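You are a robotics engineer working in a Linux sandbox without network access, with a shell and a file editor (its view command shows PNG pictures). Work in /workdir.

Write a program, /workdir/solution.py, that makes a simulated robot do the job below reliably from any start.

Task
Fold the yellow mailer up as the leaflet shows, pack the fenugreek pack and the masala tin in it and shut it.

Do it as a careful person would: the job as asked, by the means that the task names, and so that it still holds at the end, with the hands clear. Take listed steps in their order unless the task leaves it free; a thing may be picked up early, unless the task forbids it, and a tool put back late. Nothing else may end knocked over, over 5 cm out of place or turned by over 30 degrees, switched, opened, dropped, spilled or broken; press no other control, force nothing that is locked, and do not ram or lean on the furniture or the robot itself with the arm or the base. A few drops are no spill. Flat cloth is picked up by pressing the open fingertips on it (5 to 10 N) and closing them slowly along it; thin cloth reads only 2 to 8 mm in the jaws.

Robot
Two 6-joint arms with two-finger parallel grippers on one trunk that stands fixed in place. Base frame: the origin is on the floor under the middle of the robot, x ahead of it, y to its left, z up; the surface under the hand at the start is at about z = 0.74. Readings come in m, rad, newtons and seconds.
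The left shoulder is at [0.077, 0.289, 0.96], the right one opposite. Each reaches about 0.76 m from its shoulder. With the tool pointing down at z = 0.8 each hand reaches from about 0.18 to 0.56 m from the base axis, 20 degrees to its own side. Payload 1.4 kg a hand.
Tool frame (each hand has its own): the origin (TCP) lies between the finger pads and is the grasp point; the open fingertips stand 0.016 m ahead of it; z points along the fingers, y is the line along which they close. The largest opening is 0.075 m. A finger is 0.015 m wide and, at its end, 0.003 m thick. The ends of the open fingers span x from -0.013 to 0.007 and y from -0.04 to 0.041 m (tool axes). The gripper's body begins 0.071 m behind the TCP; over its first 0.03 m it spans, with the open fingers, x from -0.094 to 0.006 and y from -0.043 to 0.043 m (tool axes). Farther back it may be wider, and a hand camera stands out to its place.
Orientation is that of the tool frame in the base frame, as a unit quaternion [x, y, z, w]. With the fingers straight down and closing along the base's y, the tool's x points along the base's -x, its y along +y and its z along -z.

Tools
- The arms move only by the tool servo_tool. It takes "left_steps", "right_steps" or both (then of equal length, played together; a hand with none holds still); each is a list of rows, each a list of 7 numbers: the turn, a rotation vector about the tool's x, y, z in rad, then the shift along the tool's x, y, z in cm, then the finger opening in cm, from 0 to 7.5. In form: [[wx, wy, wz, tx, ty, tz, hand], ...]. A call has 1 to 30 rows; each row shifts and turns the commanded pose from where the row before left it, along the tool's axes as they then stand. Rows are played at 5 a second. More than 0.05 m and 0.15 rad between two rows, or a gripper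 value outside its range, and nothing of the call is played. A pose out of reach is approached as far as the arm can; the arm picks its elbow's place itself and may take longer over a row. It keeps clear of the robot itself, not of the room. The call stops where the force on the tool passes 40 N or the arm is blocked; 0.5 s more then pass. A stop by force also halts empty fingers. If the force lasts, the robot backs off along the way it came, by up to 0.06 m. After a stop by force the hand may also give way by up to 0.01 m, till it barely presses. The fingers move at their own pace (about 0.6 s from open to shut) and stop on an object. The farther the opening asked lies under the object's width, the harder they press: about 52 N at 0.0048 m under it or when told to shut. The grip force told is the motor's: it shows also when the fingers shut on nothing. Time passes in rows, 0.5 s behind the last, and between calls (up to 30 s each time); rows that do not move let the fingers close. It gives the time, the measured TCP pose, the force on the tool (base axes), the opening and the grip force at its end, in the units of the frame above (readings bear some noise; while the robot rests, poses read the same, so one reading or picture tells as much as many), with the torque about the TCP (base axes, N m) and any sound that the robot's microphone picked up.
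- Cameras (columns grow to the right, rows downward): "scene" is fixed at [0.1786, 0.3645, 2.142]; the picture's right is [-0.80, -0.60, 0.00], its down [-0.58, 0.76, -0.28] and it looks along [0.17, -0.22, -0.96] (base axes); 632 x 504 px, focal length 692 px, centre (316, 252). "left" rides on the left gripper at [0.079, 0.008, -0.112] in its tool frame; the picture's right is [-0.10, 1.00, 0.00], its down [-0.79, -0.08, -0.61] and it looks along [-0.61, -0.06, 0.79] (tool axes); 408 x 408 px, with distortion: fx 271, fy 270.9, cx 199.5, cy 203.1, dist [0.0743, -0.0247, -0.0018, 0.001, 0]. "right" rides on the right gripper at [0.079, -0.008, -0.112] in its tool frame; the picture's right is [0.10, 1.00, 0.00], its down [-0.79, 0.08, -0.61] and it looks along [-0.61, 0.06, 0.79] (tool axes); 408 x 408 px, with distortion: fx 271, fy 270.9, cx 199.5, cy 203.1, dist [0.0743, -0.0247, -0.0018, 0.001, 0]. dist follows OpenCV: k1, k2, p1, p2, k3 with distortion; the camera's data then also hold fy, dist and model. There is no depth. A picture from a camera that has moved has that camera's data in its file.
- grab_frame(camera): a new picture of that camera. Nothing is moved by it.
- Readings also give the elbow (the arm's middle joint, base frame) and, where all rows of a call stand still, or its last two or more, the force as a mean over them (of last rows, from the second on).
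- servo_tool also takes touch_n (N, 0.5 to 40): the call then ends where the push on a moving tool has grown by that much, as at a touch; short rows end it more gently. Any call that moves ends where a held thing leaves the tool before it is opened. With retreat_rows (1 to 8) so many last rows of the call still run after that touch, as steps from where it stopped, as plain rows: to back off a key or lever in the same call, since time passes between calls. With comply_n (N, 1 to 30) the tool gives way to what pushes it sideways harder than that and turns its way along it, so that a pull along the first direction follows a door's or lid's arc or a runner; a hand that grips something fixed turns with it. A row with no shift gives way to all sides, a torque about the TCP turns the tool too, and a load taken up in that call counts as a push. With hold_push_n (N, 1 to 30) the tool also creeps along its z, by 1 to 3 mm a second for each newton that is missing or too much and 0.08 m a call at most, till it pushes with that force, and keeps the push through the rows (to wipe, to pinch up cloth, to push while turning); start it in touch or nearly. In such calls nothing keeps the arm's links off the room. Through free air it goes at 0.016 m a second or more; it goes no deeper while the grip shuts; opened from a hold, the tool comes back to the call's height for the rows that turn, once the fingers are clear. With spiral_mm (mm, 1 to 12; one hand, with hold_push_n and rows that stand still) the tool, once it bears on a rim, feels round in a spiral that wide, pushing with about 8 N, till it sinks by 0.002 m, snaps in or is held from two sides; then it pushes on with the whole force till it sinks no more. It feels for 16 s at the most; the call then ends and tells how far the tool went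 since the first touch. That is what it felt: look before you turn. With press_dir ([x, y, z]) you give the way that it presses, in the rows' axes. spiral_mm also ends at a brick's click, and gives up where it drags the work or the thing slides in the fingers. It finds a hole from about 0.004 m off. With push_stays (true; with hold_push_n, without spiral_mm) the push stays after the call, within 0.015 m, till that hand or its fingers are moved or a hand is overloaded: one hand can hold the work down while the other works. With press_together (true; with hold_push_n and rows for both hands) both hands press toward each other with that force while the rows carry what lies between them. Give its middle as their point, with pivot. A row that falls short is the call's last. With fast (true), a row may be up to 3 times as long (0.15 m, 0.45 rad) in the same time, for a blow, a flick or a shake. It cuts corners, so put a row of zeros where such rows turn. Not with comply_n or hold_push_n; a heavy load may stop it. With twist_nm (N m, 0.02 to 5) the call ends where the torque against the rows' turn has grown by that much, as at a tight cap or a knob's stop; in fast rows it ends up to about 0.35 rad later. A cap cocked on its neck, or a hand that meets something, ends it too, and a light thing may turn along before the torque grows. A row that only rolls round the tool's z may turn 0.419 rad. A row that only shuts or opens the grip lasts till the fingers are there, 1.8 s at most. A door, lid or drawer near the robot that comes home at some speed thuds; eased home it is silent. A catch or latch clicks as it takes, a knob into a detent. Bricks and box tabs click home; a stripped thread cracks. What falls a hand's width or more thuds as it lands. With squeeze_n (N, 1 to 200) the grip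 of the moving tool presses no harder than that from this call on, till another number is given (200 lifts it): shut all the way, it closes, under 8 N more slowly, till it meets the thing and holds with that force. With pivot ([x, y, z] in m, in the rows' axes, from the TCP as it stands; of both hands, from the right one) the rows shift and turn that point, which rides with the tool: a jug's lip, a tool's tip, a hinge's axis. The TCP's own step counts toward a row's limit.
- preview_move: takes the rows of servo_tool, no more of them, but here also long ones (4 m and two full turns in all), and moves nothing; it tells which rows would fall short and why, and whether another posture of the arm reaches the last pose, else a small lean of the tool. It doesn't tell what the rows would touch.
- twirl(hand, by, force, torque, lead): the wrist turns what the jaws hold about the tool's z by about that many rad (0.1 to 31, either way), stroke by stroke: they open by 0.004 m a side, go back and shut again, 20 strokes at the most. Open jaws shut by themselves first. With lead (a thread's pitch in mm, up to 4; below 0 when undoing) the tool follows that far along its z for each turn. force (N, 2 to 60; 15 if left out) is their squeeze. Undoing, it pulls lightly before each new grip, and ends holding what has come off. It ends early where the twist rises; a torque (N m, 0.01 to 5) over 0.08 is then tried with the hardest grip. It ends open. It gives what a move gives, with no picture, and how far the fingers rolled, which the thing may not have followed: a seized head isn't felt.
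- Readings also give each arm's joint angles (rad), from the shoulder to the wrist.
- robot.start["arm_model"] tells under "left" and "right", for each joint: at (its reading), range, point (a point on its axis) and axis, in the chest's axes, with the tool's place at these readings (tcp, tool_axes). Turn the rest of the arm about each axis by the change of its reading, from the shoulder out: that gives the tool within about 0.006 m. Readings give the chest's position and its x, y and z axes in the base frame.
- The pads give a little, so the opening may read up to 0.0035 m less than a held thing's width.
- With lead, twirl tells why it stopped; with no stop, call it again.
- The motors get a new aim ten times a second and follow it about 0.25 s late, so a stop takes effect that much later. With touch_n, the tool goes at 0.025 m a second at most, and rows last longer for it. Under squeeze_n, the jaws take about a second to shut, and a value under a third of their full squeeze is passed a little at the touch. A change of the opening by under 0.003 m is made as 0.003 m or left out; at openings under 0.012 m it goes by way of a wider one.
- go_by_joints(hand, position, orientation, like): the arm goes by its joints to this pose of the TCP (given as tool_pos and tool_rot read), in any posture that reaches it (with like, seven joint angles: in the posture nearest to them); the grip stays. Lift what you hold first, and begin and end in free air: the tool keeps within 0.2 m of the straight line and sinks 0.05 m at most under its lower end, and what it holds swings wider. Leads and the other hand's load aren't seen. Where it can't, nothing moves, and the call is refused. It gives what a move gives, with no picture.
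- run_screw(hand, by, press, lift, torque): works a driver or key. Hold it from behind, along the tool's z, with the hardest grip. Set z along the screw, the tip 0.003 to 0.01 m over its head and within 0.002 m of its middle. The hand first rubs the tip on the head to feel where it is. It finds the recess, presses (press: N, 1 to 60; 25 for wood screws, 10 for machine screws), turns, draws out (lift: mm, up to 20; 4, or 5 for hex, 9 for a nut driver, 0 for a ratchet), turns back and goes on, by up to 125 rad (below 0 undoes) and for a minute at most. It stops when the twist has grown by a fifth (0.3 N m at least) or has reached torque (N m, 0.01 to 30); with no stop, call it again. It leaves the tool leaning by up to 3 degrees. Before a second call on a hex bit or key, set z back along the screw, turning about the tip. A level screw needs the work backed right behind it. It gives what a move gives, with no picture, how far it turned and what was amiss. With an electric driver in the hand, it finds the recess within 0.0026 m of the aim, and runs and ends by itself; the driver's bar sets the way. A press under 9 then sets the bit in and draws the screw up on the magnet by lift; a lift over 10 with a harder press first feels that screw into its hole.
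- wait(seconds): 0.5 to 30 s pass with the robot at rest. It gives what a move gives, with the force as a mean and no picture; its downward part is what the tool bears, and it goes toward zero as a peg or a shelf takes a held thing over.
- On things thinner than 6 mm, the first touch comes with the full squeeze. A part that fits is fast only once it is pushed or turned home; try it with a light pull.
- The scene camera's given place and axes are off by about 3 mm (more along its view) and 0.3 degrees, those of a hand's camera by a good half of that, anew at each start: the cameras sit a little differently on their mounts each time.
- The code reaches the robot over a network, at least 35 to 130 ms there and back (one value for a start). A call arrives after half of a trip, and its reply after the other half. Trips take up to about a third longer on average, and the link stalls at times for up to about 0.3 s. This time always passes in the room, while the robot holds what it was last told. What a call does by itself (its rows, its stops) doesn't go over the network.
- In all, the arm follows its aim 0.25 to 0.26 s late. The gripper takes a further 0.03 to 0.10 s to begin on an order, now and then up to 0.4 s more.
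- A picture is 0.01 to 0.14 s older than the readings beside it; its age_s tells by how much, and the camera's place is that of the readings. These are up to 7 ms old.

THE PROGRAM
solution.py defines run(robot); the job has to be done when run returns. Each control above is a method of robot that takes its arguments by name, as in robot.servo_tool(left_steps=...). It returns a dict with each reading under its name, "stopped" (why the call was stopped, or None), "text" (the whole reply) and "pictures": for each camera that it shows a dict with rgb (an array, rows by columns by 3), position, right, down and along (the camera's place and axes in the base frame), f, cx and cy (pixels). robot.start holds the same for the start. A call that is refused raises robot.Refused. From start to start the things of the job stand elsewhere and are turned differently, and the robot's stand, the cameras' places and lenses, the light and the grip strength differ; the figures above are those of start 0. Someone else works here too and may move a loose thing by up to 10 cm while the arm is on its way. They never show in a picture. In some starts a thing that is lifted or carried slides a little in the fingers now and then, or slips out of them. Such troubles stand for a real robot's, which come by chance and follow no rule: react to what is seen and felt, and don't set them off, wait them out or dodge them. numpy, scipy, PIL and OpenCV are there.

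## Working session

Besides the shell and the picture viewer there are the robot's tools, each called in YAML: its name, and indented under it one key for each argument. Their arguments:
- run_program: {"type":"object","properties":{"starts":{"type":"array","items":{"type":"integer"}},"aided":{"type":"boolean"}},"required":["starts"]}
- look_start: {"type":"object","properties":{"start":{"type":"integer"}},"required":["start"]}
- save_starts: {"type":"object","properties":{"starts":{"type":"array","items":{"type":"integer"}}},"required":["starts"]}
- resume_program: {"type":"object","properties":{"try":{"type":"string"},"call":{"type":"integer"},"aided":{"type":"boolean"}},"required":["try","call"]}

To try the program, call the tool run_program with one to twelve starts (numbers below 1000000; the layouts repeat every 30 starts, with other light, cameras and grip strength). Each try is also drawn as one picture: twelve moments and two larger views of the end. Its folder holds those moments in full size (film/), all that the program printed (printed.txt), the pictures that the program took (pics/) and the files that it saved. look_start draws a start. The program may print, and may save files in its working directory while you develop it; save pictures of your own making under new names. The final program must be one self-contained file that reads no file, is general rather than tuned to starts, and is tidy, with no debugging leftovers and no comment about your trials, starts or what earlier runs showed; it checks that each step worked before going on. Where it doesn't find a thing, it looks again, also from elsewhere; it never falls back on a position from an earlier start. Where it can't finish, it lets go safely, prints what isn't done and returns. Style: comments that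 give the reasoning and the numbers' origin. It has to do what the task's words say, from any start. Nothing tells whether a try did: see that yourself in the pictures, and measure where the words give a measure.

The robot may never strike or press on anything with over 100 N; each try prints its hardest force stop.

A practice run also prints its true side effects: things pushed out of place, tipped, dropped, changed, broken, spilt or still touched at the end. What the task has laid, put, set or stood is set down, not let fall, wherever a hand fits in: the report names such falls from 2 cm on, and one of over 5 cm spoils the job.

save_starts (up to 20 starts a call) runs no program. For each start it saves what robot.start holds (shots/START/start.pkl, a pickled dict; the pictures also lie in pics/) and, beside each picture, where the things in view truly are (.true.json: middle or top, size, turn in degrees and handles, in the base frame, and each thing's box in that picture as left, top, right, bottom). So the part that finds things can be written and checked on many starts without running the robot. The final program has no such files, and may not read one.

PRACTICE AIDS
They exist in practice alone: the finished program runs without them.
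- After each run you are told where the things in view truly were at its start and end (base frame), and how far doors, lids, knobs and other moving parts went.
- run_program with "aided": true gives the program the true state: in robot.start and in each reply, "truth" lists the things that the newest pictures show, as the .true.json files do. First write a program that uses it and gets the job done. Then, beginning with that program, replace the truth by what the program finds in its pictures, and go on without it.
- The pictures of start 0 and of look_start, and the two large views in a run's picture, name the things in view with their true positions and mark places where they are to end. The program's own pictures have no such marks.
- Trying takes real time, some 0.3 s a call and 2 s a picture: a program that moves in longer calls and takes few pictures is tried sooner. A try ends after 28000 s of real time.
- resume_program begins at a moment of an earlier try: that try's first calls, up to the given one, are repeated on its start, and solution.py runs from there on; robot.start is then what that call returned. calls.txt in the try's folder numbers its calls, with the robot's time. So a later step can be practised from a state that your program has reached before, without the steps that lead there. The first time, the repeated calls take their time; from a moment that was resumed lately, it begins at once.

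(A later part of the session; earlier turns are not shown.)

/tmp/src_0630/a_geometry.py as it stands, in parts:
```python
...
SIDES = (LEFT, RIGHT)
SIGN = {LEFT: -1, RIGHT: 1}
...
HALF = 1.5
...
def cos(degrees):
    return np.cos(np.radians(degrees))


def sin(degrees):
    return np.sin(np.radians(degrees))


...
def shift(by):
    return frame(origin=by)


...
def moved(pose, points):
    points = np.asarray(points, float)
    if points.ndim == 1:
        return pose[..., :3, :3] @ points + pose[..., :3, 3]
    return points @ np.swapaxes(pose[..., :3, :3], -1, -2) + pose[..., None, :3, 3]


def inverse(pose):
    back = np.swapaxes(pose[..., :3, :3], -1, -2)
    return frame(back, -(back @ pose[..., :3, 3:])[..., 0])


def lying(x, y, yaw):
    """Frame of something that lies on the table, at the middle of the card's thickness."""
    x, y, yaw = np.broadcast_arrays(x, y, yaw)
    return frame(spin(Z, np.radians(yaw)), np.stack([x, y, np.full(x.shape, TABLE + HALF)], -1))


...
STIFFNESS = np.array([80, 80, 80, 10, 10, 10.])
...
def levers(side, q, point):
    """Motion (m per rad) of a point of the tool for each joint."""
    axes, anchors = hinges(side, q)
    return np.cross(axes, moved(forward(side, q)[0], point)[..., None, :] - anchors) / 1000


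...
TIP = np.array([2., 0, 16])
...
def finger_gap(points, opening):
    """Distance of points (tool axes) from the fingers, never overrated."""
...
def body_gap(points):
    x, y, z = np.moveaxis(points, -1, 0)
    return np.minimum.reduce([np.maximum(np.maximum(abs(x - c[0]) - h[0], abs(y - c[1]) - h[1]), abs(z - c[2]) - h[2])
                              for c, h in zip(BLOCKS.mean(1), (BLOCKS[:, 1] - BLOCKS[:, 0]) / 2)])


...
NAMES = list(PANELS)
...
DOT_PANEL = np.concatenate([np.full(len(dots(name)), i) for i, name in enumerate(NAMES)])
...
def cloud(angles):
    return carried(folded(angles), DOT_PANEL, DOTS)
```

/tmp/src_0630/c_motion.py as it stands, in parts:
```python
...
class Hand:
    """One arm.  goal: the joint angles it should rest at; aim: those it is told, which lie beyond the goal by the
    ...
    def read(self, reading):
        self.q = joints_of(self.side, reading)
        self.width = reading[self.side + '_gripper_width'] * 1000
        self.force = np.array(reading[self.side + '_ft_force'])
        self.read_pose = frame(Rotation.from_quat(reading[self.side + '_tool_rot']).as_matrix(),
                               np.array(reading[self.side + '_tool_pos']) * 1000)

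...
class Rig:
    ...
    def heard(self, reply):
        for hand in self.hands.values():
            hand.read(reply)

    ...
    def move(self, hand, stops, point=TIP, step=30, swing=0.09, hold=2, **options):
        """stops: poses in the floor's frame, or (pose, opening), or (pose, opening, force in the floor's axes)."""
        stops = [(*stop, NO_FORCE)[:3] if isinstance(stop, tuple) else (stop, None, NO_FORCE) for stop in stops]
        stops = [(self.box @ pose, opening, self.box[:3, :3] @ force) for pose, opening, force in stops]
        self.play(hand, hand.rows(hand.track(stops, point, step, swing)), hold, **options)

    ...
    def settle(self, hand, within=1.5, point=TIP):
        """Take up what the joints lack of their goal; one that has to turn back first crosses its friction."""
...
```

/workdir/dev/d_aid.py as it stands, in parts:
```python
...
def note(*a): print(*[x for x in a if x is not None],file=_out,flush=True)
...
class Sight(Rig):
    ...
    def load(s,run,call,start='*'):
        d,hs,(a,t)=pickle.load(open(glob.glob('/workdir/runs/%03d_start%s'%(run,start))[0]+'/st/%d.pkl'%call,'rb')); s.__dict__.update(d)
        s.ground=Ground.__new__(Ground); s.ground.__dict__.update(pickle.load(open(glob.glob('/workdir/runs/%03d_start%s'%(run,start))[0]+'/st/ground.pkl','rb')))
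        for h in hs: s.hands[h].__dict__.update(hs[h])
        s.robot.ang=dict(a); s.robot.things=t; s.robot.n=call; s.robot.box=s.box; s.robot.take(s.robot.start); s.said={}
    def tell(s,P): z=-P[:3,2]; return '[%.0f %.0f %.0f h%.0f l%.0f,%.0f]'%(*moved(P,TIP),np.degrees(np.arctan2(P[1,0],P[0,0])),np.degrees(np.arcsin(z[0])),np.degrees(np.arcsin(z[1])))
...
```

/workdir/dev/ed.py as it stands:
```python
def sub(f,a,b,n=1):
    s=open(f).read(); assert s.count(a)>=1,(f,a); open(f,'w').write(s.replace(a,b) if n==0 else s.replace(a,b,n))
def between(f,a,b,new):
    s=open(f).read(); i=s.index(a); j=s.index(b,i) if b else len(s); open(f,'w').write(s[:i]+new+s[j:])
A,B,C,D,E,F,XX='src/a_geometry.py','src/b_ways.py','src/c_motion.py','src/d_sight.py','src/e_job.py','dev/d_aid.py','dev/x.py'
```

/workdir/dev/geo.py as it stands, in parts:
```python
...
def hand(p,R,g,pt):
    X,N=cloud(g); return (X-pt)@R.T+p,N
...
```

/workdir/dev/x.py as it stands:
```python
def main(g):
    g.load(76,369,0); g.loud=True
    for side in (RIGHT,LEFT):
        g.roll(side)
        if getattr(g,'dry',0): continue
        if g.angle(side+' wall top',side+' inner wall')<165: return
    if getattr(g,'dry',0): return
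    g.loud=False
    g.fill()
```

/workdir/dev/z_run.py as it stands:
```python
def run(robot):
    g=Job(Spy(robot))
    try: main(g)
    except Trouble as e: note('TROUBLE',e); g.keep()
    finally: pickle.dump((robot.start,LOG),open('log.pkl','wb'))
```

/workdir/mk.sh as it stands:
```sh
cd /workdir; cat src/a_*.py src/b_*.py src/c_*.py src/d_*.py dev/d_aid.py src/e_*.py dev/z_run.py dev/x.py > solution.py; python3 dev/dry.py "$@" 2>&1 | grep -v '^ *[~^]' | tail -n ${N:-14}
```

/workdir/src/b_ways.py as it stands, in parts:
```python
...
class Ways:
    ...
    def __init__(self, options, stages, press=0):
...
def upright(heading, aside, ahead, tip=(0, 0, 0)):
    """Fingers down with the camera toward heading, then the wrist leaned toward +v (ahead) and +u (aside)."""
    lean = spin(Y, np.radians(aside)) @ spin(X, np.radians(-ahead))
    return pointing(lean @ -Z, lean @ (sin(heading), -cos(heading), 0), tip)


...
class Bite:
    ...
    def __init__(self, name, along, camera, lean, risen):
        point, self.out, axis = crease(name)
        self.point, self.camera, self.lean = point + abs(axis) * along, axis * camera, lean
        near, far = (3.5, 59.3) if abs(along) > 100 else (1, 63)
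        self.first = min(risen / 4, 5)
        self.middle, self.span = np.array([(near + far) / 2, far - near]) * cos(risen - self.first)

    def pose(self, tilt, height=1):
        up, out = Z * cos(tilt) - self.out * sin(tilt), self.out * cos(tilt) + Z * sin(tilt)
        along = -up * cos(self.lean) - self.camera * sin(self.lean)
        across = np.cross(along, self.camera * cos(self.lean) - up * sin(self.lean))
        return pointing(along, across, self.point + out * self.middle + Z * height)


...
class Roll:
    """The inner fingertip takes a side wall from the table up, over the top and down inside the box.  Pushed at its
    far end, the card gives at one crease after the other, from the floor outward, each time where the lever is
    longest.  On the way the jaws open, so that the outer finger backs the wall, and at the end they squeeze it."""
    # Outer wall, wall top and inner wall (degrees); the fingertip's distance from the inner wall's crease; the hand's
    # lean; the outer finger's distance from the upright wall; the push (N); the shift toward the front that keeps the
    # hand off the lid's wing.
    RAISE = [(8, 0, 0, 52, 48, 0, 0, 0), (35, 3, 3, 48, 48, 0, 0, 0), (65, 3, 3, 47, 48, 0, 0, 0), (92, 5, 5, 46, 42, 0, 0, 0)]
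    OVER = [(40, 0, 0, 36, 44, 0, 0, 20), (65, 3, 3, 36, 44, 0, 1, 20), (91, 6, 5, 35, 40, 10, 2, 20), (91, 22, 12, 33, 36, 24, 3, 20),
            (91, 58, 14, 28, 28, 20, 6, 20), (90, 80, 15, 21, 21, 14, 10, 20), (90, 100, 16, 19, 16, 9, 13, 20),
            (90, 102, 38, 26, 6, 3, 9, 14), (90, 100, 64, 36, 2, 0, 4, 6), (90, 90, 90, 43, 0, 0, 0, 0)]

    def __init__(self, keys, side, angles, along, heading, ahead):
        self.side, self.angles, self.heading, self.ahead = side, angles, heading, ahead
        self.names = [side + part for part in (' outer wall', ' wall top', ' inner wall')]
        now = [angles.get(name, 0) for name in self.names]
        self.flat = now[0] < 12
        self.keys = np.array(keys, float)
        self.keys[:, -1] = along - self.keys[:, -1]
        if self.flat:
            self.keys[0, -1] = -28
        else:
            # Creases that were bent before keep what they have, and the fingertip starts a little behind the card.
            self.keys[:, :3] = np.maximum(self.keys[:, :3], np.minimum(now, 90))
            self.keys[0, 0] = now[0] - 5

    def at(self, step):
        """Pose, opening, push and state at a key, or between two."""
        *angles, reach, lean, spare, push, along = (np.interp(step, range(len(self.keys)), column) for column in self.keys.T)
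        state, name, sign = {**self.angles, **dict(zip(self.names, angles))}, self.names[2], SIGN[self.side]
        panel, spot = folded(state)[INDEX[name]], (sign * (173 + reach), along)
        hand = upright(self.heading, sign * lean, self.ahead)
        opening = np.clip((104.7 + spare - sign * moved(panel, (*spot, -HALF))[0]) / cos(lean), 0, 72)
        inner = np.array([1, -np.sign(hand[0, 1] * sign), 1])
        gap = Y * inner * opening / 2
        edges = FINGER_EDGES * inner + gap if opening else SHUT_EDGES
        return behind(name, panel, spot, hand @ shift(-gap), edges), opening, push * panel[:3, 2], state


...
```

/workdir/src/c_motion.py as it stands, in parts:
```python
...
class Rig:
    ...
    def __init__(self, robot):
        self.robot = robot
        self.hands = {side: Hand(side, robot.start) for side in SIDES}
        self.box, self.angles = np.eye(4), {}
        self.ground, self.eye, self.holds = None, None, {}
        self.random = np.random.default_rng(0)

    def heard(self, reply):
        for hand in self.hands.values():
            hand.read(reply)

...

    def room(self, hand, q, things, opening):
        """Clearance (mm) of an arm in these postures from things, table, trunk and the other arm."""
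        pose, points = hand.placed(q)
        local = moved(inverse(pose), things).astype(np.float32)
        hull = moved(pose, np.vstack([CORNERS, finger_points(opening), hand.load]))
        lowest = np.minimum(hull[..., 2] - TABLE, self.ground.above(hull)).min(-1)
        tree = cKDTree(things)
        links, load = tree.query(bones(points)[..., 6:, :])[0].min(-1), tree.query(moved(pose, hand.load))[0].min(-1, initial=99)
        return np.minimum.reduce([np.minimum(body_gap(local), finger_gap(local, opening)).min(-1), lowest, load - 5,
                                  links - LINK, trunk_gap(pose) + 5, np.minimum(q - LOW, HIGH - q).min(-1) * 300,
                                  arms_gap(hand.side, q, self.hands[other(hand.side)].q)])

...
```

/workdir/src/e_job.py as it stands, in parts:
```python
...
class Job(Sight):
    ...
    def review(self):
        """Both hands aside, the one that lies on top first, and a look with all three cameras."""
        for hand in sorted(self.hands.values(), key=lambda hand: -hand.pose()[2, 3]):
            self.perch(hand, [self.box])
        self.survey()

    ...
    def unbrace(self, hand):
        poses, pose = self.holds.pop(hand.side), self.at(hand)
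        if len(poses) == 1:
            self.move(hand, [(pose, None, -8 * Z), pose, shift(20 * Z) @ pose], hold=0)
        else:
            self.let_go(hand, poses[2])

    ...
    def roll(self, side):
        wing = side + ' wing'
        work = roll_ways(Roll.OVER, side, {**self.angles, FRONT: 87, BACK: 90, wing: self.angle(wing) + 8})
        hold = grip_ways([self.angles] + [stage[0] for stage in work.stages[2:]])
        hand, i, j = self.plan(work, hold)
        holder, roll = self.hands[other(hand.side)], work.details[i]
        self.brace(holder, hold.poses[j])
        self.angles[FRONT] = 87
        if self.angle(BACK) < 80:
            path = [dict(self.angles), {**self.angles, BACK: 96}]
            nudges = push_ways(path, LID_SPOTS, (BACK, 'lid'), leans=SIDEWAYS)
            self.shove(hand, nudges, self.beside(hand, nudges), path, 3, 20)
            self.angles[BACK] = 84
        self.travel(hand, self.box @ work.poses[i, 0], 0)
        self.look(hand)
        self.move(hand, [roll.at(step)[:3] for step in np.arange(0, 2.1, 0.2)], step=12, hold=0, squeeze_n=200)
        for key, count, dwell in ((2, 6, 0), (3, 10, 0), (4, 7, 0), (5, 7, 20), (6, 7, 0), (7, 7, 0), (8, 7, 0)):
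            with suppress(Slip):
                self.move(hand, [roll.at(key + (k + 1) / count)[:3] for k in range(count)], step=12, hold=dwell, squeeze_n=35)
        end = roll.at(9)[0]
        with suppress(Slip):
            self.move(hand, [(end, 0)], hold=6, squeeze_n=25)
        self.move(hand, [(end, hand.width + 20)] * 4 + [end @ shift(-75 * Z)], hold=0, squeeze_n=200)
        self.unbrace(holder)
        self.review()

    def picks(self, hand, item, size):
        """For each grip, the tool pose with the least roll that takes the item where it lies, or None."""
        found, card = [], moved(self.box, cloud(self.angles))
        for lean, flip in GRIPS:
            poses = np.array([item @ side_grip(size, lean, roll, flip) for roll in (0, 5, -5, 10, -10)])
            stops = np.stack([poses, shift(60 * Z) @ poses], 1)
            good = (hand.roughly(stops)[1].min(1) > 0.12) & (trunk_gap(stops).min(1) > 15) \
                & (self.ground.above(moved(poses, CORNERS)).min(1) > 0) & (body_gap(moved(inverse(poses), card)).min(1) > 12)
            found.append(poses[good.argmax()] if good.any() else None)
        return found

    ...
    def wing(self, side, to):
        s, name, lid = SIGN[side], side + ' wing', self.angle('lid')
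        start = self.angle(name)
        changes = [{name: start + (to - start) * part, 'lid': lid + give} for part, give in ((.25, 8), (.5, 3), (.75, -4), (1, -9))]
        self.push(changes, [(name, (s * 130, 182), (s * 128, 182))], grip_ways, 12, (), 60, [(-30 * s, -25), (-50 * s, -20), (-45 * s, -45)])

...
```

resume_program:
  try: "076_start0"
  call: 369
  aided: true

```text
start 0: the program ran to its end; ended at 1085 s after 74 calls; force stops 0; side effects: none; picture: runs/078_start0/film.png
truly, at the start (base frame, m): yellow mailer middle [0.398, 0.166, 0.741], turned -63.0 degrees; fenugreek pack middle [0.498, -0.222, 0.758], turned -40.0 degrees; yellow mailer inside top [0.402, 0.168, 0.743], turned -63.0 degrees; masala tin middle [0.438, -0.294, 0.758], turned -40.0 degrees; yellow mailer front wall middle [0.316, 0.124, 0.741], turned to 0.0 degrees (shut 90.0, open 0.0); yellow mailer right front ear middle [0.374, 0.011, 0.741], turned to -0.0 degrees (shut 90.0, open 0.0); yellow mailer left front ear middle [0.259, 0.238, 0.741], turned to -0.0 degrees (shut 90.0, open 0.0); yellow mailer right outer wall middle [0.459, 0.046, 0.741], turned to 0.0 degrees (shut 90.0, open 0.0); yellow mailer left outer wall middle [0.338, 0.287, 0.741], turned to 0.0 degrees (shut 90.0, open 0.0); yellow mailer back wall middle [0.482, 0.208, 0.741], turned to -0.0 degrees (shut 90.0, open 0.0); yellow mailer right wall top middle [0.475, 0.015, 0.741], turned to 0.0 degrees (shut 90.0, open 0.0); yellow mailer left wall top middle [0.322, 0.318, 0.741], turned to 0.0 degrees (shut 90.0, open 0.0); yellow mailer right inner wall middle [0.491, -0.016, 0.741], turned to 0.0 degrees (shut 90.0, open 0.0); yellow mailer right back ear middle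 [0.538, 0.094, 0.741], turned to 0.0 degrees (shut 90.0, open 0.0); yellow mailer left inner wall middle [0.306, 0.348, 0.741], turned to 0.0 degrees (shut 90.0, open 0.0); yellow mailer left back ear middle [0.423, 0.321, 0.741], turned to 0.0 degrees (shut 90.0, open 0.0)
truly, at the end (base frame, m): yellow mailer middle [0.39, 0.134, 0.741], turned -107.0 degrees; fenugreek pack middle [0.498, -0.222, 0.758], turned -40.0 degrees; yellow mailer inside top [0.394, 0.133, 0.743], turned -107.0 degrees; masala tin middle [0.438, -0.294, 0.758], turned -40.0 degrees; yellow mailer right lid wing middle [0.409, 0.008, 0.864], turned to 9.0 degrees (shut 90.0, open 0.0); yellow mailer right wall top middle [0.361, 0.038, 0.805], turned to 80.9 degrees (shut 90.0, open 0.0); yellow mailer tuck flap middle [0.435, 0.12, 0.951], turned to 1.0 degrees (shut 90.0, open 0.0); yellow mailer right front ear middle [0.327, 0.048, 0.773], turned to 89.5 degrees (shut 90.0, open 0.0); yellow mailer right outer wall middle [0.36, 0.035, 0.773], turned to 89.6 degrees (shut 90.0, open 0.0); yellow mailer left inner wall middle [0.426, 0.253, 0.813], turned to 39.7 degrees (shut 90.0, open 0.0); yellow mailer right inner wall middle [0.362, 0.042, 0.775], turned to 98.4 degrees (shut 90.0, open 0.0); yellow mailer left front ear middle [0.386, 0.243, 0.773], turned to 83.5 degrees (shut 90.0, open 0.0); yellow mailer lid middle [0.446, 0.117, 0.864], turned to 10.2 degrees (shut 90.0, open 0.0); yellow mailer front wall middle [0.33, 0.152, 0.773], turned to 87.2 degrees (shut 90.0, open 0.0); yellow mailer left wall top middle [0.433, 0.275, 0.789], turned to 53.7 degrees (shut 90.0, open 0.0); yellow mailer left lid wing middle [0.479, 0.228, 0.865], turned to 0.6 degrees (shut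 90.0, open 0.0)
truly, parts that move: yellow mailer front wall turns from 90 (shut) to 0 (open) degrees: 0 at the start, 0 to 88.8 on the way, 87.2 at the end; yellow mailer right front ear turns from 90 (shut) to 0 (open) degrees: -0 at the start, -0 to 90.1 on the way, 89.5 at the end; yellow mailer left front ear turns from 90 (shut) to 0 (open) degrees: -0 at the start, -0 to 90 on the way, 83.5 at the end; yellow mailer right outer wall turns from 90 (shut) to 0 (open) degrees: 0 at the start, 0 to 90.4 on the way, 89.6 at the end; yellow mailer left outer wall turns from 90 (shut) to 0 (open) degrees: 0 at the start, 0 to 90.4 on the way, 44.4 at the end; yellow mailer back wall turns from 90 (shut) to 0 (open) degrees: -0 at the start, -0 to 86.6 on the way, 86.6 at the end; yellow mailer right wall top turns from 90 (shut) to 0 (open) degrees: 0 at the start, 0 to 80.9 on the way, 80.9 at the end; yellow mailer left wall top turns from 90 (shut) to 0 (open) degrees: 0 at the start, 0 to 97.1 on the way, 53.7 at the end
```

```bash
cd /workdir && sed -n '/^39[0-9]/,$p' runs/078_start0/out.txt | cut -c1-150
```

```text
390 r 178 101 143 F -0 2 -2 w0 FW=87 LFE=83 BW=83 RBE=83 LBE=80 RLW=9
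393 r 104 -28 97 F 2 -4 2 w25 RFE=90 ROW=90 RWT=9 RIW=8 RBE=90
394 r 99 -26 87 F 3 -2 3 w58 RWT=24 RIW=14
395 r 86 -30 61 F 0 -1 3 w61 RWT=63 RIW=15
396 r 99 -46 33 F 1 -1 6 w46 RWT=73 RIW=72
397 r 104 -42 31 F -2 -1 7 w36 ROW=88 RWT=76 RIW=81
398 r 106 -35 27 F -1 -3 8 w29 RWT=79 RIW=91
399 r 99 -24 18 F -1 -3 2 w20 
400 r 98 -20 15 F 4 -6 4 w9 RWT=73 RIW=107
401 r 98 -20 14 F 2 -6 4 w9 
402 r 93 -49 79 F -2 3 -1 w29 
403 l -78 -64 86 F -1 -2 -2 w40 
408 == t=1003 [411. 118. -76.] 
drag [411. 118. -76.] [ 400.  160. -105.]
412 l 44 -69 39 F 0 -0 2 w44 
413 l 44 -67 37 F 2 -0 5 w3 B(0 -2 0)
414 l -38 -87 38 F 2 1 -1 w3 B(-46 -9 -29)
415 l 52 -65 87 F -0 -0 -1 w40 B(2 -9 0)
420 == t=1033 [ 391.  160. -105.] B(2 -9 0)
plan 0.95 left room 4 [74 -66 76 h3 l45,-2] [-192 -20 59 h-62 l-33,-38]
424 r 45 -65 46 F 4 0 0 w45 
425 r 49 -67 40 F -1 2 10 w3 B(1 -2 -1)
428 l -103 -27 95 F -4 1 -0 w25 LFE=90 LOW=90 LWT=10 LIW=8 LBE=90
429 l -98 -25 83 F -2 1 3 w58 LWT=26 LIW=14
430 l -87 -36 54 F -2 2 2 w61 LWT=73
431 l -90 -43 41 F 1 4 2 w46 LWT=90 LIW=27
432 l -100 -46 33 F 3 3 5 w36 LOW=89 BW=86 LWT=96 LIW=50
433 l -102 -39 29 F 2 1 4 w30 LIW=64
434 l -94 -30 20 F 1 -12 17 w22 LIW=66
435 l -91 -17 20 F -3 -14 20 w20 B(3 8 -3) LWT=89 LIW=75
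436 l -91 -18 19 F -3 -14 20 w20 B(3 8 -3)
437 l -97 -39 85 F 1 3 1 w40 B(2 7 -2) LFE=85 LOW=52 LWT=57 LIW=42 LBE=84
438 !! ['heard: click, click']
438 r 70 -66 82 F -4 0 -1 w40 B(24 8 -1) LOW=45 RWT=81 LWT=55 RIW=98 LIW=40
443 == t=1084 [ 390.  134. -107.] B(24 8 -1)
```

```bash
cd /workdir && cat > /tmp/p1.py <<'EOF'
exec(open('dev/ed.py').read())
between(B,"    # Outer wall, wall top and inner wall (degrees)","    def __init__(self, keys, side", '''    # Outer wall, wall top and inner wall (degrees); the fingertip's distance from the inner wall's crease; the hand's
    # lean; the outer finger's distance from the upright wall; the shift toward the front that keeps the hand off the
    # lid's wing.
    RAISE = [(8, 0, 0, 52, 48, 0, 0), (35, 3, 3, 48, 48, 0, 0), (65, 3, 3, 47, 48, 0, 0), (92, 5, 5, 46, 42, 0, 0)]
    OVER = [(40, 0, 0, 36, 44, 0, 20), (65, 3, 3, 36, 44, 0, 20), (91, 6, 5, 35, 40, 10, 20), (91, 22, 12, 33, 36, 22, 20),
            (91, 55, 14, 26, 28, 20, 20), (90, 72, 15, 20, 21, 14, 20), (90, 88, 16, 19, 16, 9, 20),
            (90, 88, 42, 28, 6, 3, 14), (90, 86, 70, 44, 2, 0, 4), (90, 76, 104, 46, 0, 0, 0)]

''')
sub(B,"*angles, reach, lean, spare, push, along =","*angles, reach, lean, spare, along =")
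sub(B,"opening, push * panel[:3, 2], state","opening, panel[:3, :3], state")
sub(B,"Pose, opening, push and state at a key","Pose, opening, the inner wall's axes and state at a key")
sub(C,"""    def room(self, hand, q""","""    def shortfall(self, hand):
        \"\"\"The further force (floor's axes) that it would take to bring the fingertips to their goal.\"\"\"
        arms = levers(hand.side, hand.q, TIP)
        return np.linalg.solve(arms.T @ (arms / STIFFNESS[:, None]), (hand.goal - hand.q) @ arms) @ self.box[:3, :3]

    def room(self, hand, q""")
sub(C,"""    def heard(self, reply):
""","""    def heard(self, reply):
        self.clicks += reply['text'].count('click')
""")
sub(C,"self.ground, self.eye, self.holds = None, None, {}","self.ground, self.eye, self.holds, self.clicks = None, None, {}, 0")
between(E,"        self.move(hand, [roll.at(step)[:3] for step in np.arange(0, 2.1","    def picks(", '''        self.move(hand, [roll.at(step)[:2] for step in np.arange(0, 2.1, 0.2)], step=12, hold=0, squeeze_n=200)
        push, clicks = 2 * Z, self.clicks
        for step in np.arange(2, 7.9, 0.5):
            stops = [roll.at(step + more) for more in (0.125, 0.25, 0.375, 0.5)]
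            with suppress(Slip):
                self.move(hand, [(pose, opening, axes @ push) for pose, opening, axes, _ in stops], step=12, hold=0, squeeze_n=35)
            push = push + 0.6 * self.shortfall(hand) @ stops[-1][2]
            push *= min(1, 20 / np.linalg.norm(push))
            note('   %.1f' % (step + 0.5), push, moved(stops[-1][0], TIP))
        end = roll.at(9)[0]
        with suppress(Slip):
            self.move(hand, [(pose, opening, 3 * Z) for pose, opening, _, _ in map(roll.at, (8.25, 8.5, 8.75))] + [(end, 0, 3 * Z)], hold=8, squeeze_n=50)
        for squeeze, press in ((25, 10), (12, 16)):
            if self.clicks == clicks:
                with suppress(Slip):
                    self.move(hand, [(end, 0, -press * Z)], hold=5, squeeze_n=squeeze)
        self.move(hand, [(end, hand.width + 20)] * 4 + [end @ shift(-75 * Z)], hold=0, squeeze_n=200)
        if self.clicks == clicks:
            top = upright(roll.heading, 0, roll.ahead, (SIGN[side] * 97.5, -10, 66))
            self.move(hand, [(shift(15 * Z) @ top, 0)] * 3)
            self.settle(hand)
            for press in (0, 8, 14, 20, 26):
                if self.clicks == clicks:
                    self.move(hand, [(top, 0, -press * Z)], step=8)
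            self.move(hand, [top, shift(20 * Z) @ top], hold=0)
        self.unbrace(holder)
        self.review()

''')
sub(F,"s.robot.ang=dict(a);","s.clicks=0; s.robot.ang=dict(a);")
EOF
python3 /tmp/p1.py; sh mk.sh 0 | tail -3
```

```text
   7.5 [0. 0. 2.] [-88.8 -25.   35.3]
   8.0 [0. 0. 2.] [-90.1 -20.   23.9]
dry ok 177 s sim, 12 s cpu
```

resume_program:
  try: "076_start0"
  call: 369
  aided: true

```text
start 0: the program ran to its end; ended at 1018 s after 57 calls; force stops 0; side effects: none; picture: runs/079_start0/film.png
truly, at the start (base frame, m): yellow mailer middle [0.398, 0.166, 0.741], turned -63.0 degrees; fenugreek pack middle [0.498, -0.222, 0.758], turned -40.0 degrees; yellow mailer inside top [0.402, 0.168, 0.743], turned -63.0 degrees; masala tin middle [0.438, -0.294, 0.758], turned -40.0 degrees; yellow mailer front wall middle [0.316, 0.124, 0.741], turned to 0.0 degrees (shut 90.0, open 0.0); yellow mailer right front ear middle [0.374, 0.011, 0.741], turned to -0.0 degrees (shut 90.0, open 0.0); yellow mailer left front ear middle [0.259, 0.238, 0.741], turned to -0.0 degrees (shut 90.0, open 0.0); yellow mailer right outer wall middle [0.459, 0.046, 0.741], turned to 0.0 degrees (shut 90.0, open 0.0); yellow mailer left outer wall middle [0.338, 0.287, 0.741], turned to 0.0 degrees (shut 90.0, open 0.0); yellow mailer back wall middle [0.482, 0.208, 0.741], turned to -0.0 degrees (shut 90.0, open 0.0); yellow mailer right wall top middle [0.475, 0.015, 0.741], turned to 0.0 degrees (shut 90.0, open 0.0); yellow mailer left wall top middle [0.322, 0.318, 0.741], turned to 0.0 degrees (shut 90.0, open 0.0); yellow mailer right inner wall middle [0.491, -0.016, 0.741], turned to 0.0 degrees (shut 90.0, open 0.0);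 yellow mailer right back ear middle [0.538, 0.094, 0.741], turned to 0.0 degrees (shut 90.0, open 0.0); yellow mailer left inner wall middle [0.306, 0.348, 0.741], turned to 0.0 degrees (shut 90.0, open 0.0); yellow mailer left back ear middle [0.423, 0.321, 0.741], turned to 0.0 degrees (shut 90.0, open 0.0)
truly, at the end (base frame, m): yellow mailer middle [0.366, 0.119, 0.741], turned -77.0 degrees; fenugreek pack middle [0.498, -0.222, 0.758], turned -40.0 degrees; yellow mailer inside top [0.37, 0.12, 0.743], turned -77.0 degrees; masala tin middle [0.438, -0.294, 0.758], turned -40.0 degrees; yellow mailer left inner wall middle [0.328, 0.29, 0.813], turned to 1.3 degrees (shut 90.0, open 0.0); yellow mailer right inner wall middle [0.391, 0.009, 0.812], turned to 45.5 degrees (shut 90.0, open 0.0); yellow mailer tuck flap middle [0.425, 0.133, 0.951], turned to -1.4 degrees (shut 90.0, open 0.0); yellow mailer left lid wing middle [0.404, 0.246, 0.865], turned to 0.6 degrees (shut 90.0, open 0.0); yellow mailer right front ear middle [0.352, 0.01, 0.775], turned to 81.5 degrees (shut 90.0, open 0.0); yellow mailer right lid wing middle [0.452, 0.021, 0.865], turned to 7.1 degrees (shut 90.0, open 0.0); yellow mailer left wall top middle [0.333, 0.267, 0.788], turned to 1.2 degrees (shut 90.0, open 0.0); yellow mailer right wall top middle [0.397, -0.019, 0.794], turned to 54.0 degrees (shut 90.0, open 0.0); yellow mailer front wall middle [0.302, 0.105, 0.773], turned to 82.9 degrees (shut 90.0, open 0.0); yellow mailer right outer wall middle [0.393, -0.001, 0.766], turned to 51.7 degrees (shut 90.0, open 0.0); yellow mailer lid middle [0.43, 0.134, 0.864], turned to 11.0 degrees (shut 90.0, open 0.0); yellow mailer left front ear middle [0.306, 0.213, 0.775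], turned to 80.0 degrees (shut 90.0, open 0.0)
truly, parts that move: yellow mailer front wall turns from 90 (shut) to 0 (open) degrees: 0 at the start, 0 to 87.6 on the way, 82.9 at the end; yellow mailer right front ear turns from 90 (shut) to 0 (open) degrees: -0 at the start, -0 to 90.1 on the way, 81.5 at the end; yellow mailer left front ear turns from 90 (shut) to 0 (open) degrees: -0 at the start, -0 to 84.4 on the way, 80 at the end; yellow mailer right outer wall turns from 90 (shut) to 0 (open) degrees: 0 at the start, 0 to 90.4 on the way, 51.7 at the end; yellow mailer left outer wall turns from 90 (shut) to 0 (open) degrees: 0 at the start, 0 to 48 on the way, 44.1 at the end; yellow mailer back wall turns from 90 (shut) to 0 (open) degrees: -0 at the start, -0 to 92.1 on the way, 82.9 at the end; yellow mailer right wall top turns from 90 (shut) to 0 (open) degrees: 0 at the start, 0 to 96.3 on the way, 54 at the end; yellow mailer left wall top turns from 90 (shut) to 0 (open) degrees: 0 at the start, 0 to 1.4 on the way, 1.2 at the end
```

```bash
cd /workdir && sed -n '/^39[0-9]/,$p' runs/079_start0/out.txt | cut -c1-150
```

```text
390 r 123 113 196 F 0 -1 -2 w0 BW=83 LBE=80
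393 r 110 -28 93 F 3 -3 3 w26 RFE=90 ROW=90 RWT=6 RIW=4 RBE=90
394 r 105 -28 91 F 3 -3 2 w41 RWT=14 RIW=11
   2.5 [ 0.5 -0.9  0.4] [108.2 -28.   90.3]
395 r 103 -28 85 F 4 -2 3 w56 RWT=22 RIW=13
   3.0 [ 0.5 -1.6 -1.1] [107.4 -28.   83.1]
396 r 96 -27 79 F 3 -4 2 w59 RWT=36
   3.5 [-0.1 -1.9 -1.8] [102.6 -28.   74.3]
397 r 92 -27 72 F 2 -3 3 w59 RWT=50
   4.0 [-0.9 -1.8 -1.7] [ 99.7 -28.   66.2]
398 r 89 -27 71 F 3 -3 3 w52 RWT=56
   4.5 [-1.8 -1.8 -1.7] [ 98.6 -28.   64.2]
399 r 89 -27 70 F 2 -3 4 w46 RWT=61
   5.0 [-2.4 -1.4 -1. ] [ 98.  -28.   62.6]
400 r 88 -25 68 F 2 -3 3 w41 RWT=67
   5.5 [-2.7 -1.  -0. ] [ 96.4 -28.   60.1]
401 r 93 -26 61 F 2 -4 4 w38 ROW=84 RWT=86
   6.0 [-2.5 -0.8  0.5] [ 95.1 -28.   57.6]
402 r 88 -25 58 F 3 -5 6 w38 ROW=90 RWT=84 RIW=16 RBE=100
   6.5 [-1.2  0.6  2.1] [ 91.7 -25.   52.7]
403 r 90 -18 49 F 2 -2 3 w35 RWT=90 RIW=33 RBE=91
   7.0 [-0.9  0.4  2.2] [ 89.5 -22.   46.4]
404 r 90 -14 37 F 2 -3 3 w32 ROW=89 RWT=94 RIW=48
   7.5 [-0.6  0.2  2.2] [ 88.6 -17.   35.5]
405 r 91 -11 26 F 1 -2 4 w26 RWT=96 RIW=63 LBE=82
   8.0 [0.  0.4 2.2] [ 89.9 -12.   24. ]
406 r 95 -6 25 F 5 -5 2 w20 RWT=86 RIW=79
407 r 93 -10 22 F 2 -2 18 w19 
408 r 95 -11 21 F 1 -2 19 w20 
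409 r 96 -50 78 F -1 4 -0 w40 RFE=86 ROW=65 RWT=58 RIW=47 RBE=85 LBE=80
410 r 95 -8 79 F 3 -4 0 w0 RFE=84 ROW=51 RWT=59 RIW=49 RBE=83
414 settle [[2,-2,2],[0,2,3],[-1,2,2],[-2,1,1],[-2,1,1]]
415 r 93 -9 71 F -0 -2 5 w0 RWT=63 RIW=53 RBE=89
416 r 85 -11 68 F -0 -1 11 w0 ROW=58 RBE=101
417 r 82 -13 65 F -1 0 15 w0 RFE=86 ROW=62 RBE=108
418 r 82 -13 65 F -1 1 14 w0 RWT=61 RIW=55
419 r 82 -13 65 F -0 1 14 w0 LBE=82
420 r 90 -10 82 F -0 0 -2 w0 ROW=56 RWT=58 RIW=48 RBE=84 LBE=80
421 l -83 -61 86 F 1 -1 -2 w40 B(-2 -0 -1) FW=83 RFE=82 LFE=80 ROW=53
426 == t=1018 [366. 119. -77.] B(-2 -0 -1) RWT=54 RIW=46 L=11
```

```bash
cd /workdir && cat > /tmp/p1.py <<'EOF'
exec(open('dev/ed.py').read())
sub(B,"(90, 88, 42, 28, 6, 3, 14), (90, 86, 70, 44, 2, 0, 4), (90, 76, 104, 46, 0, 0, 0)]","(90, 90, 40, 28, 2, 3, 14), (90, 90, 66, 44, -13, 0, 4), (90, 76, 104, 44, -13, 0, 0), (90, 90, 90, 44, -2, 0, 0)]")
sub(B,"""        opening = np.clip((104.7 + spare - sign * moved(panel, (*spot, -HALF))[0]) / cos(lean), 0, 72)
""","""        tip = moved(panel, (*spot, -HALF))
        across = 104.7 + spare - sign * tip[0]
        opening = np.clip(across / cos(lean) if lean > 0 else across * cos(lean) - (64.6 - tip[2]) * sin(lean), 0, 72)
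""")
between(E,"        end = roll.at(9)[0]\n","        self.move(hand, [(end, hand.width + 20)]",'''        with suppress(Slip):
            self.move(hand, [roll.at(step)[:2] for step in (8.25, 8.5, 8.75)] + [(roll.at(9)[0], 0)], hold=8, squeeze_n=28)
        end = roll.at(10)[0]
        for squeeze, press in ((20, 0), (8, 0), (8, 14)):
            if self.clicks == clicks:
                with suppress(Slip):
                    self.move(hand, [(end, 0, -press * Z)], hold=5, swing=0.04, squeeze_n=squeeze)
''')
sub(E,"        if self.clicks == clicks:\n            top =","        if self.clicks == clicks and self.robot.ang[side+' outer wall']>85:\n            top =")
sub(E,"            note('   %.1f' % (step + 0.5), push, moved(stops[-1][0], TIP))\n","")
EOF
python3 /tmp/p1.py; sh mk.sh 0 | tail -5
```

```text
drag [376. 153. -87.] [400. 120. -75.]
plan -0.31 right room 2 [-86 -69 78 h178 l-30,-3] [190 -28 62 h-118 l33,-38]
drag [400. 120. -75.] [ 400.  160. -115.]
plan 0.19 left room 5 [86 -66 78 h2 l30,-3] [-186 -20 67 h-62 l-33,-38]
dry ok 165 s sim, 15 s cpu
```

resume_program:
  try: "076_start0"
  call: 369
  aided: true

```text
start 0: the program ran to its end; ended at 1194 s after 130 calls; force stops 0; side effects: none; picture: runs/080_start0/film.png
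truly, at the start (base frame, m): yellow mailer middle [0.398, 0.166, 0.741], turned -63.0 degrees; fenugreek pack middle [0.498, -0.222, 0.758], turned -40.0 degrees; yellow mailer inside top [0.402, 0.168, 0.743], turned -63.0 degrees; masala tin middle [0.438, -0.294, 0.758], turned -40.0 degrees; yellow mailer front wall middle [0.316, 0.124, 0.741], turned to 0.0 degrees (shut 90.0, open 0.0); yellow mailer right front ear middle [0.374, 0.011, 0.741], turned to -0.0 degrees (shut 90.0, open 0.0); yellow mailer left front ear middle [0.259, 0.238, 0.741], turned to -0.0 degrees (shut 90.0, open 0.0); yellow mailer right outer wall middle [0.459, 0.046, 0.741], turned to 0.0 degrees (shut 90.0, open 0.0); yellow mailer left outer wall middle [0.338, 0.287, 0.741], turned to 0.0 degrees (shut 90.0, open 0.0); yellow mailer back wall middle [0.482, 0.208, 0.741], turned to -0.0 degrees (shut 90.0, open 0.0); yellow mailer right wall top middle [0.475, 0.015, 0.741], turned to 0.0 degrees (shut 90.0, open 0.0); yellow mailer left wall top middle [0.322, 0.318, 0.741], turned to 0.0 degrees (shut 90.0, open 0.0); yellow mailer right inner wall middle [0.491, -0.016, 0.741], turned to 0.0 degrees (shut 90.0, open 0.0); yellow mailer right back ear middle [0.538, 0.094, 0.741], turned to 0.0 degrees (shut 90.0, open 0.0); yellow mailer left inner wall middle [0.306, 0.348, 0.741], turned to 0.0 degrees (shut 90.0, open 0.0); yellow mailer left back ear middle [0.423, 0.321, 0.741], turned to 0.0 degrees (shut 90.0, open 0.0)
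truly, at the end (base frame, m): yellow mailer middle [0.385, 0.187, 0.741], turned -107.0 degrees; fenugreek pack middle [0.498, -0.222, 0.758], turned -40.0 degrees; yellow mailer inside top [0.389, 0.186, 0.743], turned -107.0 degrees; masala tin middle [0.438, -0.294, 0.758], turned -40.0 degrees; yellow mailer left wall top middle [0.414, 0.283, 0.805], turned to 80.6 degrees (shut 90.0, open 0.0); yellow mailer left lid wing middle [0.47, 0.282, 0.865], turned to 0.7 degrees (shut 90.0, open 0.0); yellow mailer left outer wall middle [0.415, 0.287, 0.773], turned to 89.6 degrees (shut 90.0, open 0.0); yellow mailer left inner wall middle [0.413, 0.28, 0.775], turned to 98.7 degrees (shut 90.0, open 0.0); yellow mailer right lid wing middle [0.401, 0.063, 0.864], turned to 9.0 degrees (shut 90.0, open 0.0); yellow mailer left back ear middle [0.447, 0.273, 0.772], turned to 89.5 degrees (shut 90.0, open 0.0); yellow mailer tuck flap middle [0.426, 0.175, 0.951], turned to 1.0 degrees (shut 90.0, open 0.0); yellow mailer right wall top middle [0.356, 0.091, 0.805], turned to 80.2 degrees (shut 90.0, open 0.0); yellow mailer front wall middle [0.326, 0.205, 0.773], turned to 89.1 degrees (shut 90.0, open 0.0); yellow mailer lid middle [0.438, 0.172, 0.864], turned to 8.6 degrees (shut 90.0, open 0.0); yellow mailer right outer wall middle [0.356, 0.088, 0.773], turned to 89.6 degrees (shut 90.0, open 0.0); yellow mailer right inner wall middle [0.358, 0.095, 0.775], turned to 99.0 degrees (shut 90.0, open 0.0)
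truly, parts that move: yellow mailer front wall turns from 90 (shut) to 0 (open) degrees: 0 at the start, 0 to 89.1 on the way, 89.1 at the end; yellow mailer right front ear turns from 90 (shut) to 0 (open) degrees: -0 at the start, -0 to 90.1 on the way, 89.5 at the end; yellow mailer left front ear turns from 90 (shut) to 0 (open) degrees: -0 at the start, -0 to 90 on the way, 89.5 at the end; yellow mailer right outer wall turns from 90 (shut) to 0 (open) degrees: 0 at the start, 0 to 90.4 on the way, 89.6 at the end; yellow mailer left outer wall turns from 90 (shut) to 0 (open) degrees: 0 at the start, 0 to 90.4 on the way, 89.6 at the end; yellow mailer back wall turns from 90 (shut) to 0 (open) degrees: -0 at the start, -0 to 89 on the way, 89 at the end; yellow mailer right wall top turns from 90 (shut) to 0 (open) degrees: 0 at the start, 0 to 92.6 on the way, 80.2 at the end; yellow mailer left wall top turns from 90 (shut) to 0 (open) degrees: 0 at the start, 0 to 98.3 on the way, 80.6 at the end
```

```bash
cd /workdir && sed -n '/^39[0-9]/,$p' runs/080_start0/out.txt | cut -c1-150
```

```text
390 r 179 94 144 F 1 0 -2 w0 BW=83 RBE=83 LBE=80 RLW=9
393 r 110 -26 95 F 2 -3 2 w25 RFE=90 ROW=90 RWT=6 RIW=5 RBE=90
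394 r 104 -27 91 F 4 -3 2 w41 RWT=14 RIW=12
395 r 103 -27 86 F 3 -4 2 w56 RWT=21
396 r 96 -26 79 F 2 -3 3 w59 RWT=37
397 r 91 -26 73 F 2 -3 3 w59 RWT=50
398 r 90 -26 72 F 2 -4 3 w52 RWT=55
399 r 89 -25 70 F 0 -2 3 w44 RWT=62
400 r 97 -25 62 F 1 -3 2 w41 ROW=82 RWT=85 RBE=88
401 r 95 -25 63 F 3 -3 4 w38 RBE=90
402 r 87 -25 59 F 2 -4 5 w36 ROW=90 RWT=80 RIW=22 RBE=104
403 r 92 -21 47 F 1 -1 3 w33 ROW=88 RWT=89 RIW=46 RBE=89
404 r 91 -18 38 F 2 -4 3 w36 RWT=92 RIW=52
405 r 96 -15 37 F 2 -6 8 w36 RIW=60
406 r 102 -8 37 F -0 -4 8 w14 B(-3 4 1) ROW=90 RWT=69 RIW=111
407 r 99 -7 35 F 0 -4 9 w9 B(-3 4 1)
408 r 99 -7 35 F 2 -3 8 w9 B(-3 4 1)
409 !! ['heard: click, click']
409 r 99 -14 9 F -0 1 11 w10 B(-3 4 1) RWT=81 RIW=100 LBE=83
410 r 93 -49 77 F -1 3 -1 w30 B(-2 1 0)
411 l -84 -62 85 F 1 -2 -1 w40 B(-5 -1 -1)
416 == t=1009 [386. 122. -77.] B(-5 -1 -1) BW=87
drag [386. 122. -77.] [ 400.  200. -105.]
420 l 44 -70 38 F 2 -0 1 w44 
421 l 44 -69 37 F 1 -1 4 w2 B(0 -3 -1)
422 l -65 -53 39 F 3 2 -0 w2 B(-76 24 -28) tilt1 LFE=85
423 l 51 -62 87 F -2 1 -1 w40 B(1 -8 0) FW=88
428 == t=1038 [ 392.  201. -105.] B(1 -8 0)
plan 0.53 left room 4 [74 -65 76 h3 l45,-2] [-192 -20 59 h-62 l-33,-38]
431 r 45 -64 49 F 3 -1 1 w44 
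432 r 46 -67 47 F -0 1 14 w2 B(1 -2 -1)
435 l -150 -14 89 F -13 0 -2 w24 B(3 4 -2) tilt1 LFE=87 LOW=66 LWT=3 LIW=4 LBE=87
436 l -156 -9 87 F -15 1 1 w40 B(5 5 -3) tilt1 LOW=64 LWT=5 LIW=6
437 l -154 -6 80 F -18 -0 3 w54 B(15 7 -4)
438 l -150 -7 78 F -23 -2 5 w58 B(21 8 -4) LOW=62 LWT=8 LIW=8
439 l -148 -3 76 F -24 -3 12 w58 B(26 10 -5) LOW=57 LWT=12 LIW=13 LLW=2
440 l -148 -2 77 F -22 -4 13 w53 B(26 10 -5) LOW=54 LWT=15 LIW=16 LBE=85
441 l -142 -5 67 F -17 2 4 w42 B(26 10 -5) LFE=85 LOW=40 LWT=26 LIW=35 LBE=83 LLW=4
442 l -140 -6 64 F -18 1 6 w43 B(26 10 -5) LOW=37 LWT=32 LIW=38
443 l -63 -38 48 F -6 3 5 w38 B(23 7 -3) LFE=90 LOW=90 LWT=64 LIW=45 LBE=90 LLW=1
444 l -66 -39 40 F -3 3 6 w37 B(23 7 -3) LWT=82
445 !! ['stopped in row 4 (left hand): the held thing left the tool; the commanded pose is now the measured one']
445 l -68 -32 38 F -0 -2 2 w33 B(22 6 -3) LOW=88 LWT=93
446 l -79 -24 25 F 1 2 10 w36 B(22 6 -3) LWT=98 LIW=60
447 l -78 -16 20 F 5 -2 11 w36 B(22 6 -3) LIW=63
448 l -81 -1 20 F 4 -6 9 w12 B(23 14 -4) LOW=90 LWT=73 LIW=107
449 l -80 -2 18 F 7 -4 6 w9 B(22 14 -4)
450 l -80 -2 18 F 6 -6 5 w10 B(22 15 -4)
451 !! ['heard: click, click']
451 l -81 -6 14 F 5 2 15 w10 B(22 15 -4) LWT=80 LIW=100
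452 l -101 -39 85 F -0 3 1 w30 B(13 -1 -1) tilt2 BW=89
453 r 47 -50 159 F -3 1 -0 w40 B(15 -1 -1)
458 == t=1095 [ 385.  187. -107.] B(15 -1 -1)
-- fenugreek pack not packed 0
drag [ 385.  187. -107.] [ 340.   40. -115.]
TROUBLE the jaws shut on nothing
471 == t=1122 [ 385.  187. -107.] 
-- fenugreek pack not packed 1
drag [ 385.  187. -107.] [ 340.   40. -115.]
TROUBLE the jaws shut on nothing
485 == t=1159 [ 385.  187. -107.] 
-- fenugreek pack not packed 2
drag [ 385.  187. -107.] [ 340.   40. -115.]
TROUBLE the jaws shut on nothing
499 == t=1194 [ 385.  187. -107.] 
TROUBLE fenugreek pack not packed
```

```bash
cd /workdir && cat > /tmp/t2.py <<'EOF'
exec(open('/workdir/dev/lab.py').read())
def state(run,call,start=0):
    d,hs,(a,t)=pickle.load(open('/workdir/runs/%03d_start%d/st/%d.pkl'%(run,start,call),'rb')); H={}
    for h in hs: H[h]=Hand.__new__(Hand); H[h].__dict__.update(hs[h])
    m=t['yellow mailer']; return d,H,a,lying(m['centre'][0]*1000,m['centre'][1]*1000,m['yaw'])
def near(run,call,side,start=0):
    d,H,a,box=state(run,call,start); P=inverse(box)@H[side].pose(); loc=moved(inverse(P),cloud(a)); g=body_gap(loc); i=g.argmin(); f=finger_gap(loc,H[side].width); j=f.argmin()
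    print(call,side,moved(P,TIP),'z',P[:3,2]*100,'w%.1f'%H[side].width,'body %.0f'%g[i],NAMES[DOT_PANEL[i]],loc[i],'finger %.0f'%f[j],NAMES[DOT_PANEL[j]],'BW %.0f L %.0f'%(a['back wall'],a['lid']))
if __name__=='__main__':
  for c in (433,434,435,436,438,440,442,443): near(80,c,'left')
  for c in range(459,467):
    for s in SIDES:
        try: near(80,c,s)
        except FileNotFoundError: pass
EOF
python3 /tmp/t2.py
```

```text
433 left [-205.   -45.4   72.8] z [ 55.4  60.1 -57.6] w0.0 body 63 left inner wall [  5.7 -20.5   2.6] finger 17 left inner wall BW 87 L 11
434 left [-203.1  -46.2   71.2] z [ 55.3  59.7 -58.2] w0.0 body 61 left inner wall [  3.7 -20.3   1.1] finger 16 left inner wall BW 87 L 11
435 left [-152.4  -22.9   88.6] z [ 36.4  66.4 -65.4] w24.4 body 32 left inner wall [  8.6 -18.8 -27.5] finger -2 left inner wall BW 88 L 11
436 left [-159.9  -22.7   86.7] z [ 30.8  68.7 -65.8] w40.3 body 33 left inner wall [  8.7 -24.6 -27.4] finger -3 left inner wall BW 88 L 11
438 left [-169.5  -26.6   77.8] z [ 22.6  69.6 -68.1] w57.7 body 30 left inner wall [  2.  -33.9 -30.2] finger -5 left inner wall BW 88 L 11
440 left [-172.6  -27.1   77.3] z [ 11.3  70.4 -70.1] w53.3 body 29 left inner wall [  1.7 -31.9 -30.8] finger -5 left inner wall BW 87 L 11
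442 left [-163.9  -29.8   64.1] z [  3.9  67.3 -73.8] w42.9 body 30 left inner wall [  1.  -28.1 -29.6] finger -5 left inner wall BW 87 L 11
443 left [-83.7 -48.6  48.4] z [ 29.9  57.8 -76. ] w37.7 body 44 lid [-137.6  -84.9  -18.1] finger 2 left outer wall BW 88 L 11
460 left [ -28.5 -150.6  320.9] z [ 26.7  50.1 -82.3] w74.7 body 230 flap [ 62.5 130.5 169.7] finger 154 flap BW 89 L 9
460 right [138.7 -57.  271.6] z [-72.6  29.9 -61.9] w75.1 body 172 flap [-67.5 -15.7 111.9] finger 96 flap BW 89 L 9
461 left [ -28.5 -150.8  321.4] z [ 26.7  50.1 -82.3] w74.7 body 230 flap [ 62.9 130.4 170.2] finger 154 flap BW 89 L 9
461 right [-35.4 -44.3 170.4] z [-67.   6. -74.] w44.8 body 39 flap [-47.4 -84.3 -25.5] finger 41 flap BW 89 L 9
462 left [ -28.5 -150.8  321.4] z [ 26.7  50.1 -82.3] w74.7 body 230 flap [ 62.9 130.4 170.2] finger 154 flap BW 89 L 9
462 right [-34.8 -42.5 167.5] z [-66.4   6.1 -74.5] w44.8 body 38 flap [-55.2 -82.3 -22.4] finger 39 flap BW 89 L 9
463 left [ -28.5 -150.8  321.4] z [ 26.7  50.1 -82.3] w74.7 body 230 flap [ 62.9 130.4 170.2] finger 154 flap BW 89 L 9
463 right [-65.6 -40.  148.6] z [-68.6   6.6 -72.4] w44.8 body 37 flap [-66.5 -81.8 -27.8] finger 37 flap BW 89 L 9
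464 left [ -28.2 -150.6  322.1] z [ 26.8  50.2 -82.2] w74.7 body 231 flap [ 63.9 129.6 170.6] finger 155 flap BW 89 L 9
464 right [-65.6 -40.  148.6] z [-68.6   7.  -72.5] w0.0 body 37 flap [-66.5 -81.9 -27.5] finger 59 front wall BW 89 L 9
465 left [ -28.2 -150.6  322.1] z [ 26.8  50.2 -82.2] w74.7 body 231 flap [ 63.9 129.6 170.6] finger 155 flap BW 89 L 9
465 right [-38.9 -27.6 276. ] z [-81.5  11.6 -56.8] w0.0 body 56 flap [106.5 -76.4 -48.3] finger 57 flap BW 89 L 9
```

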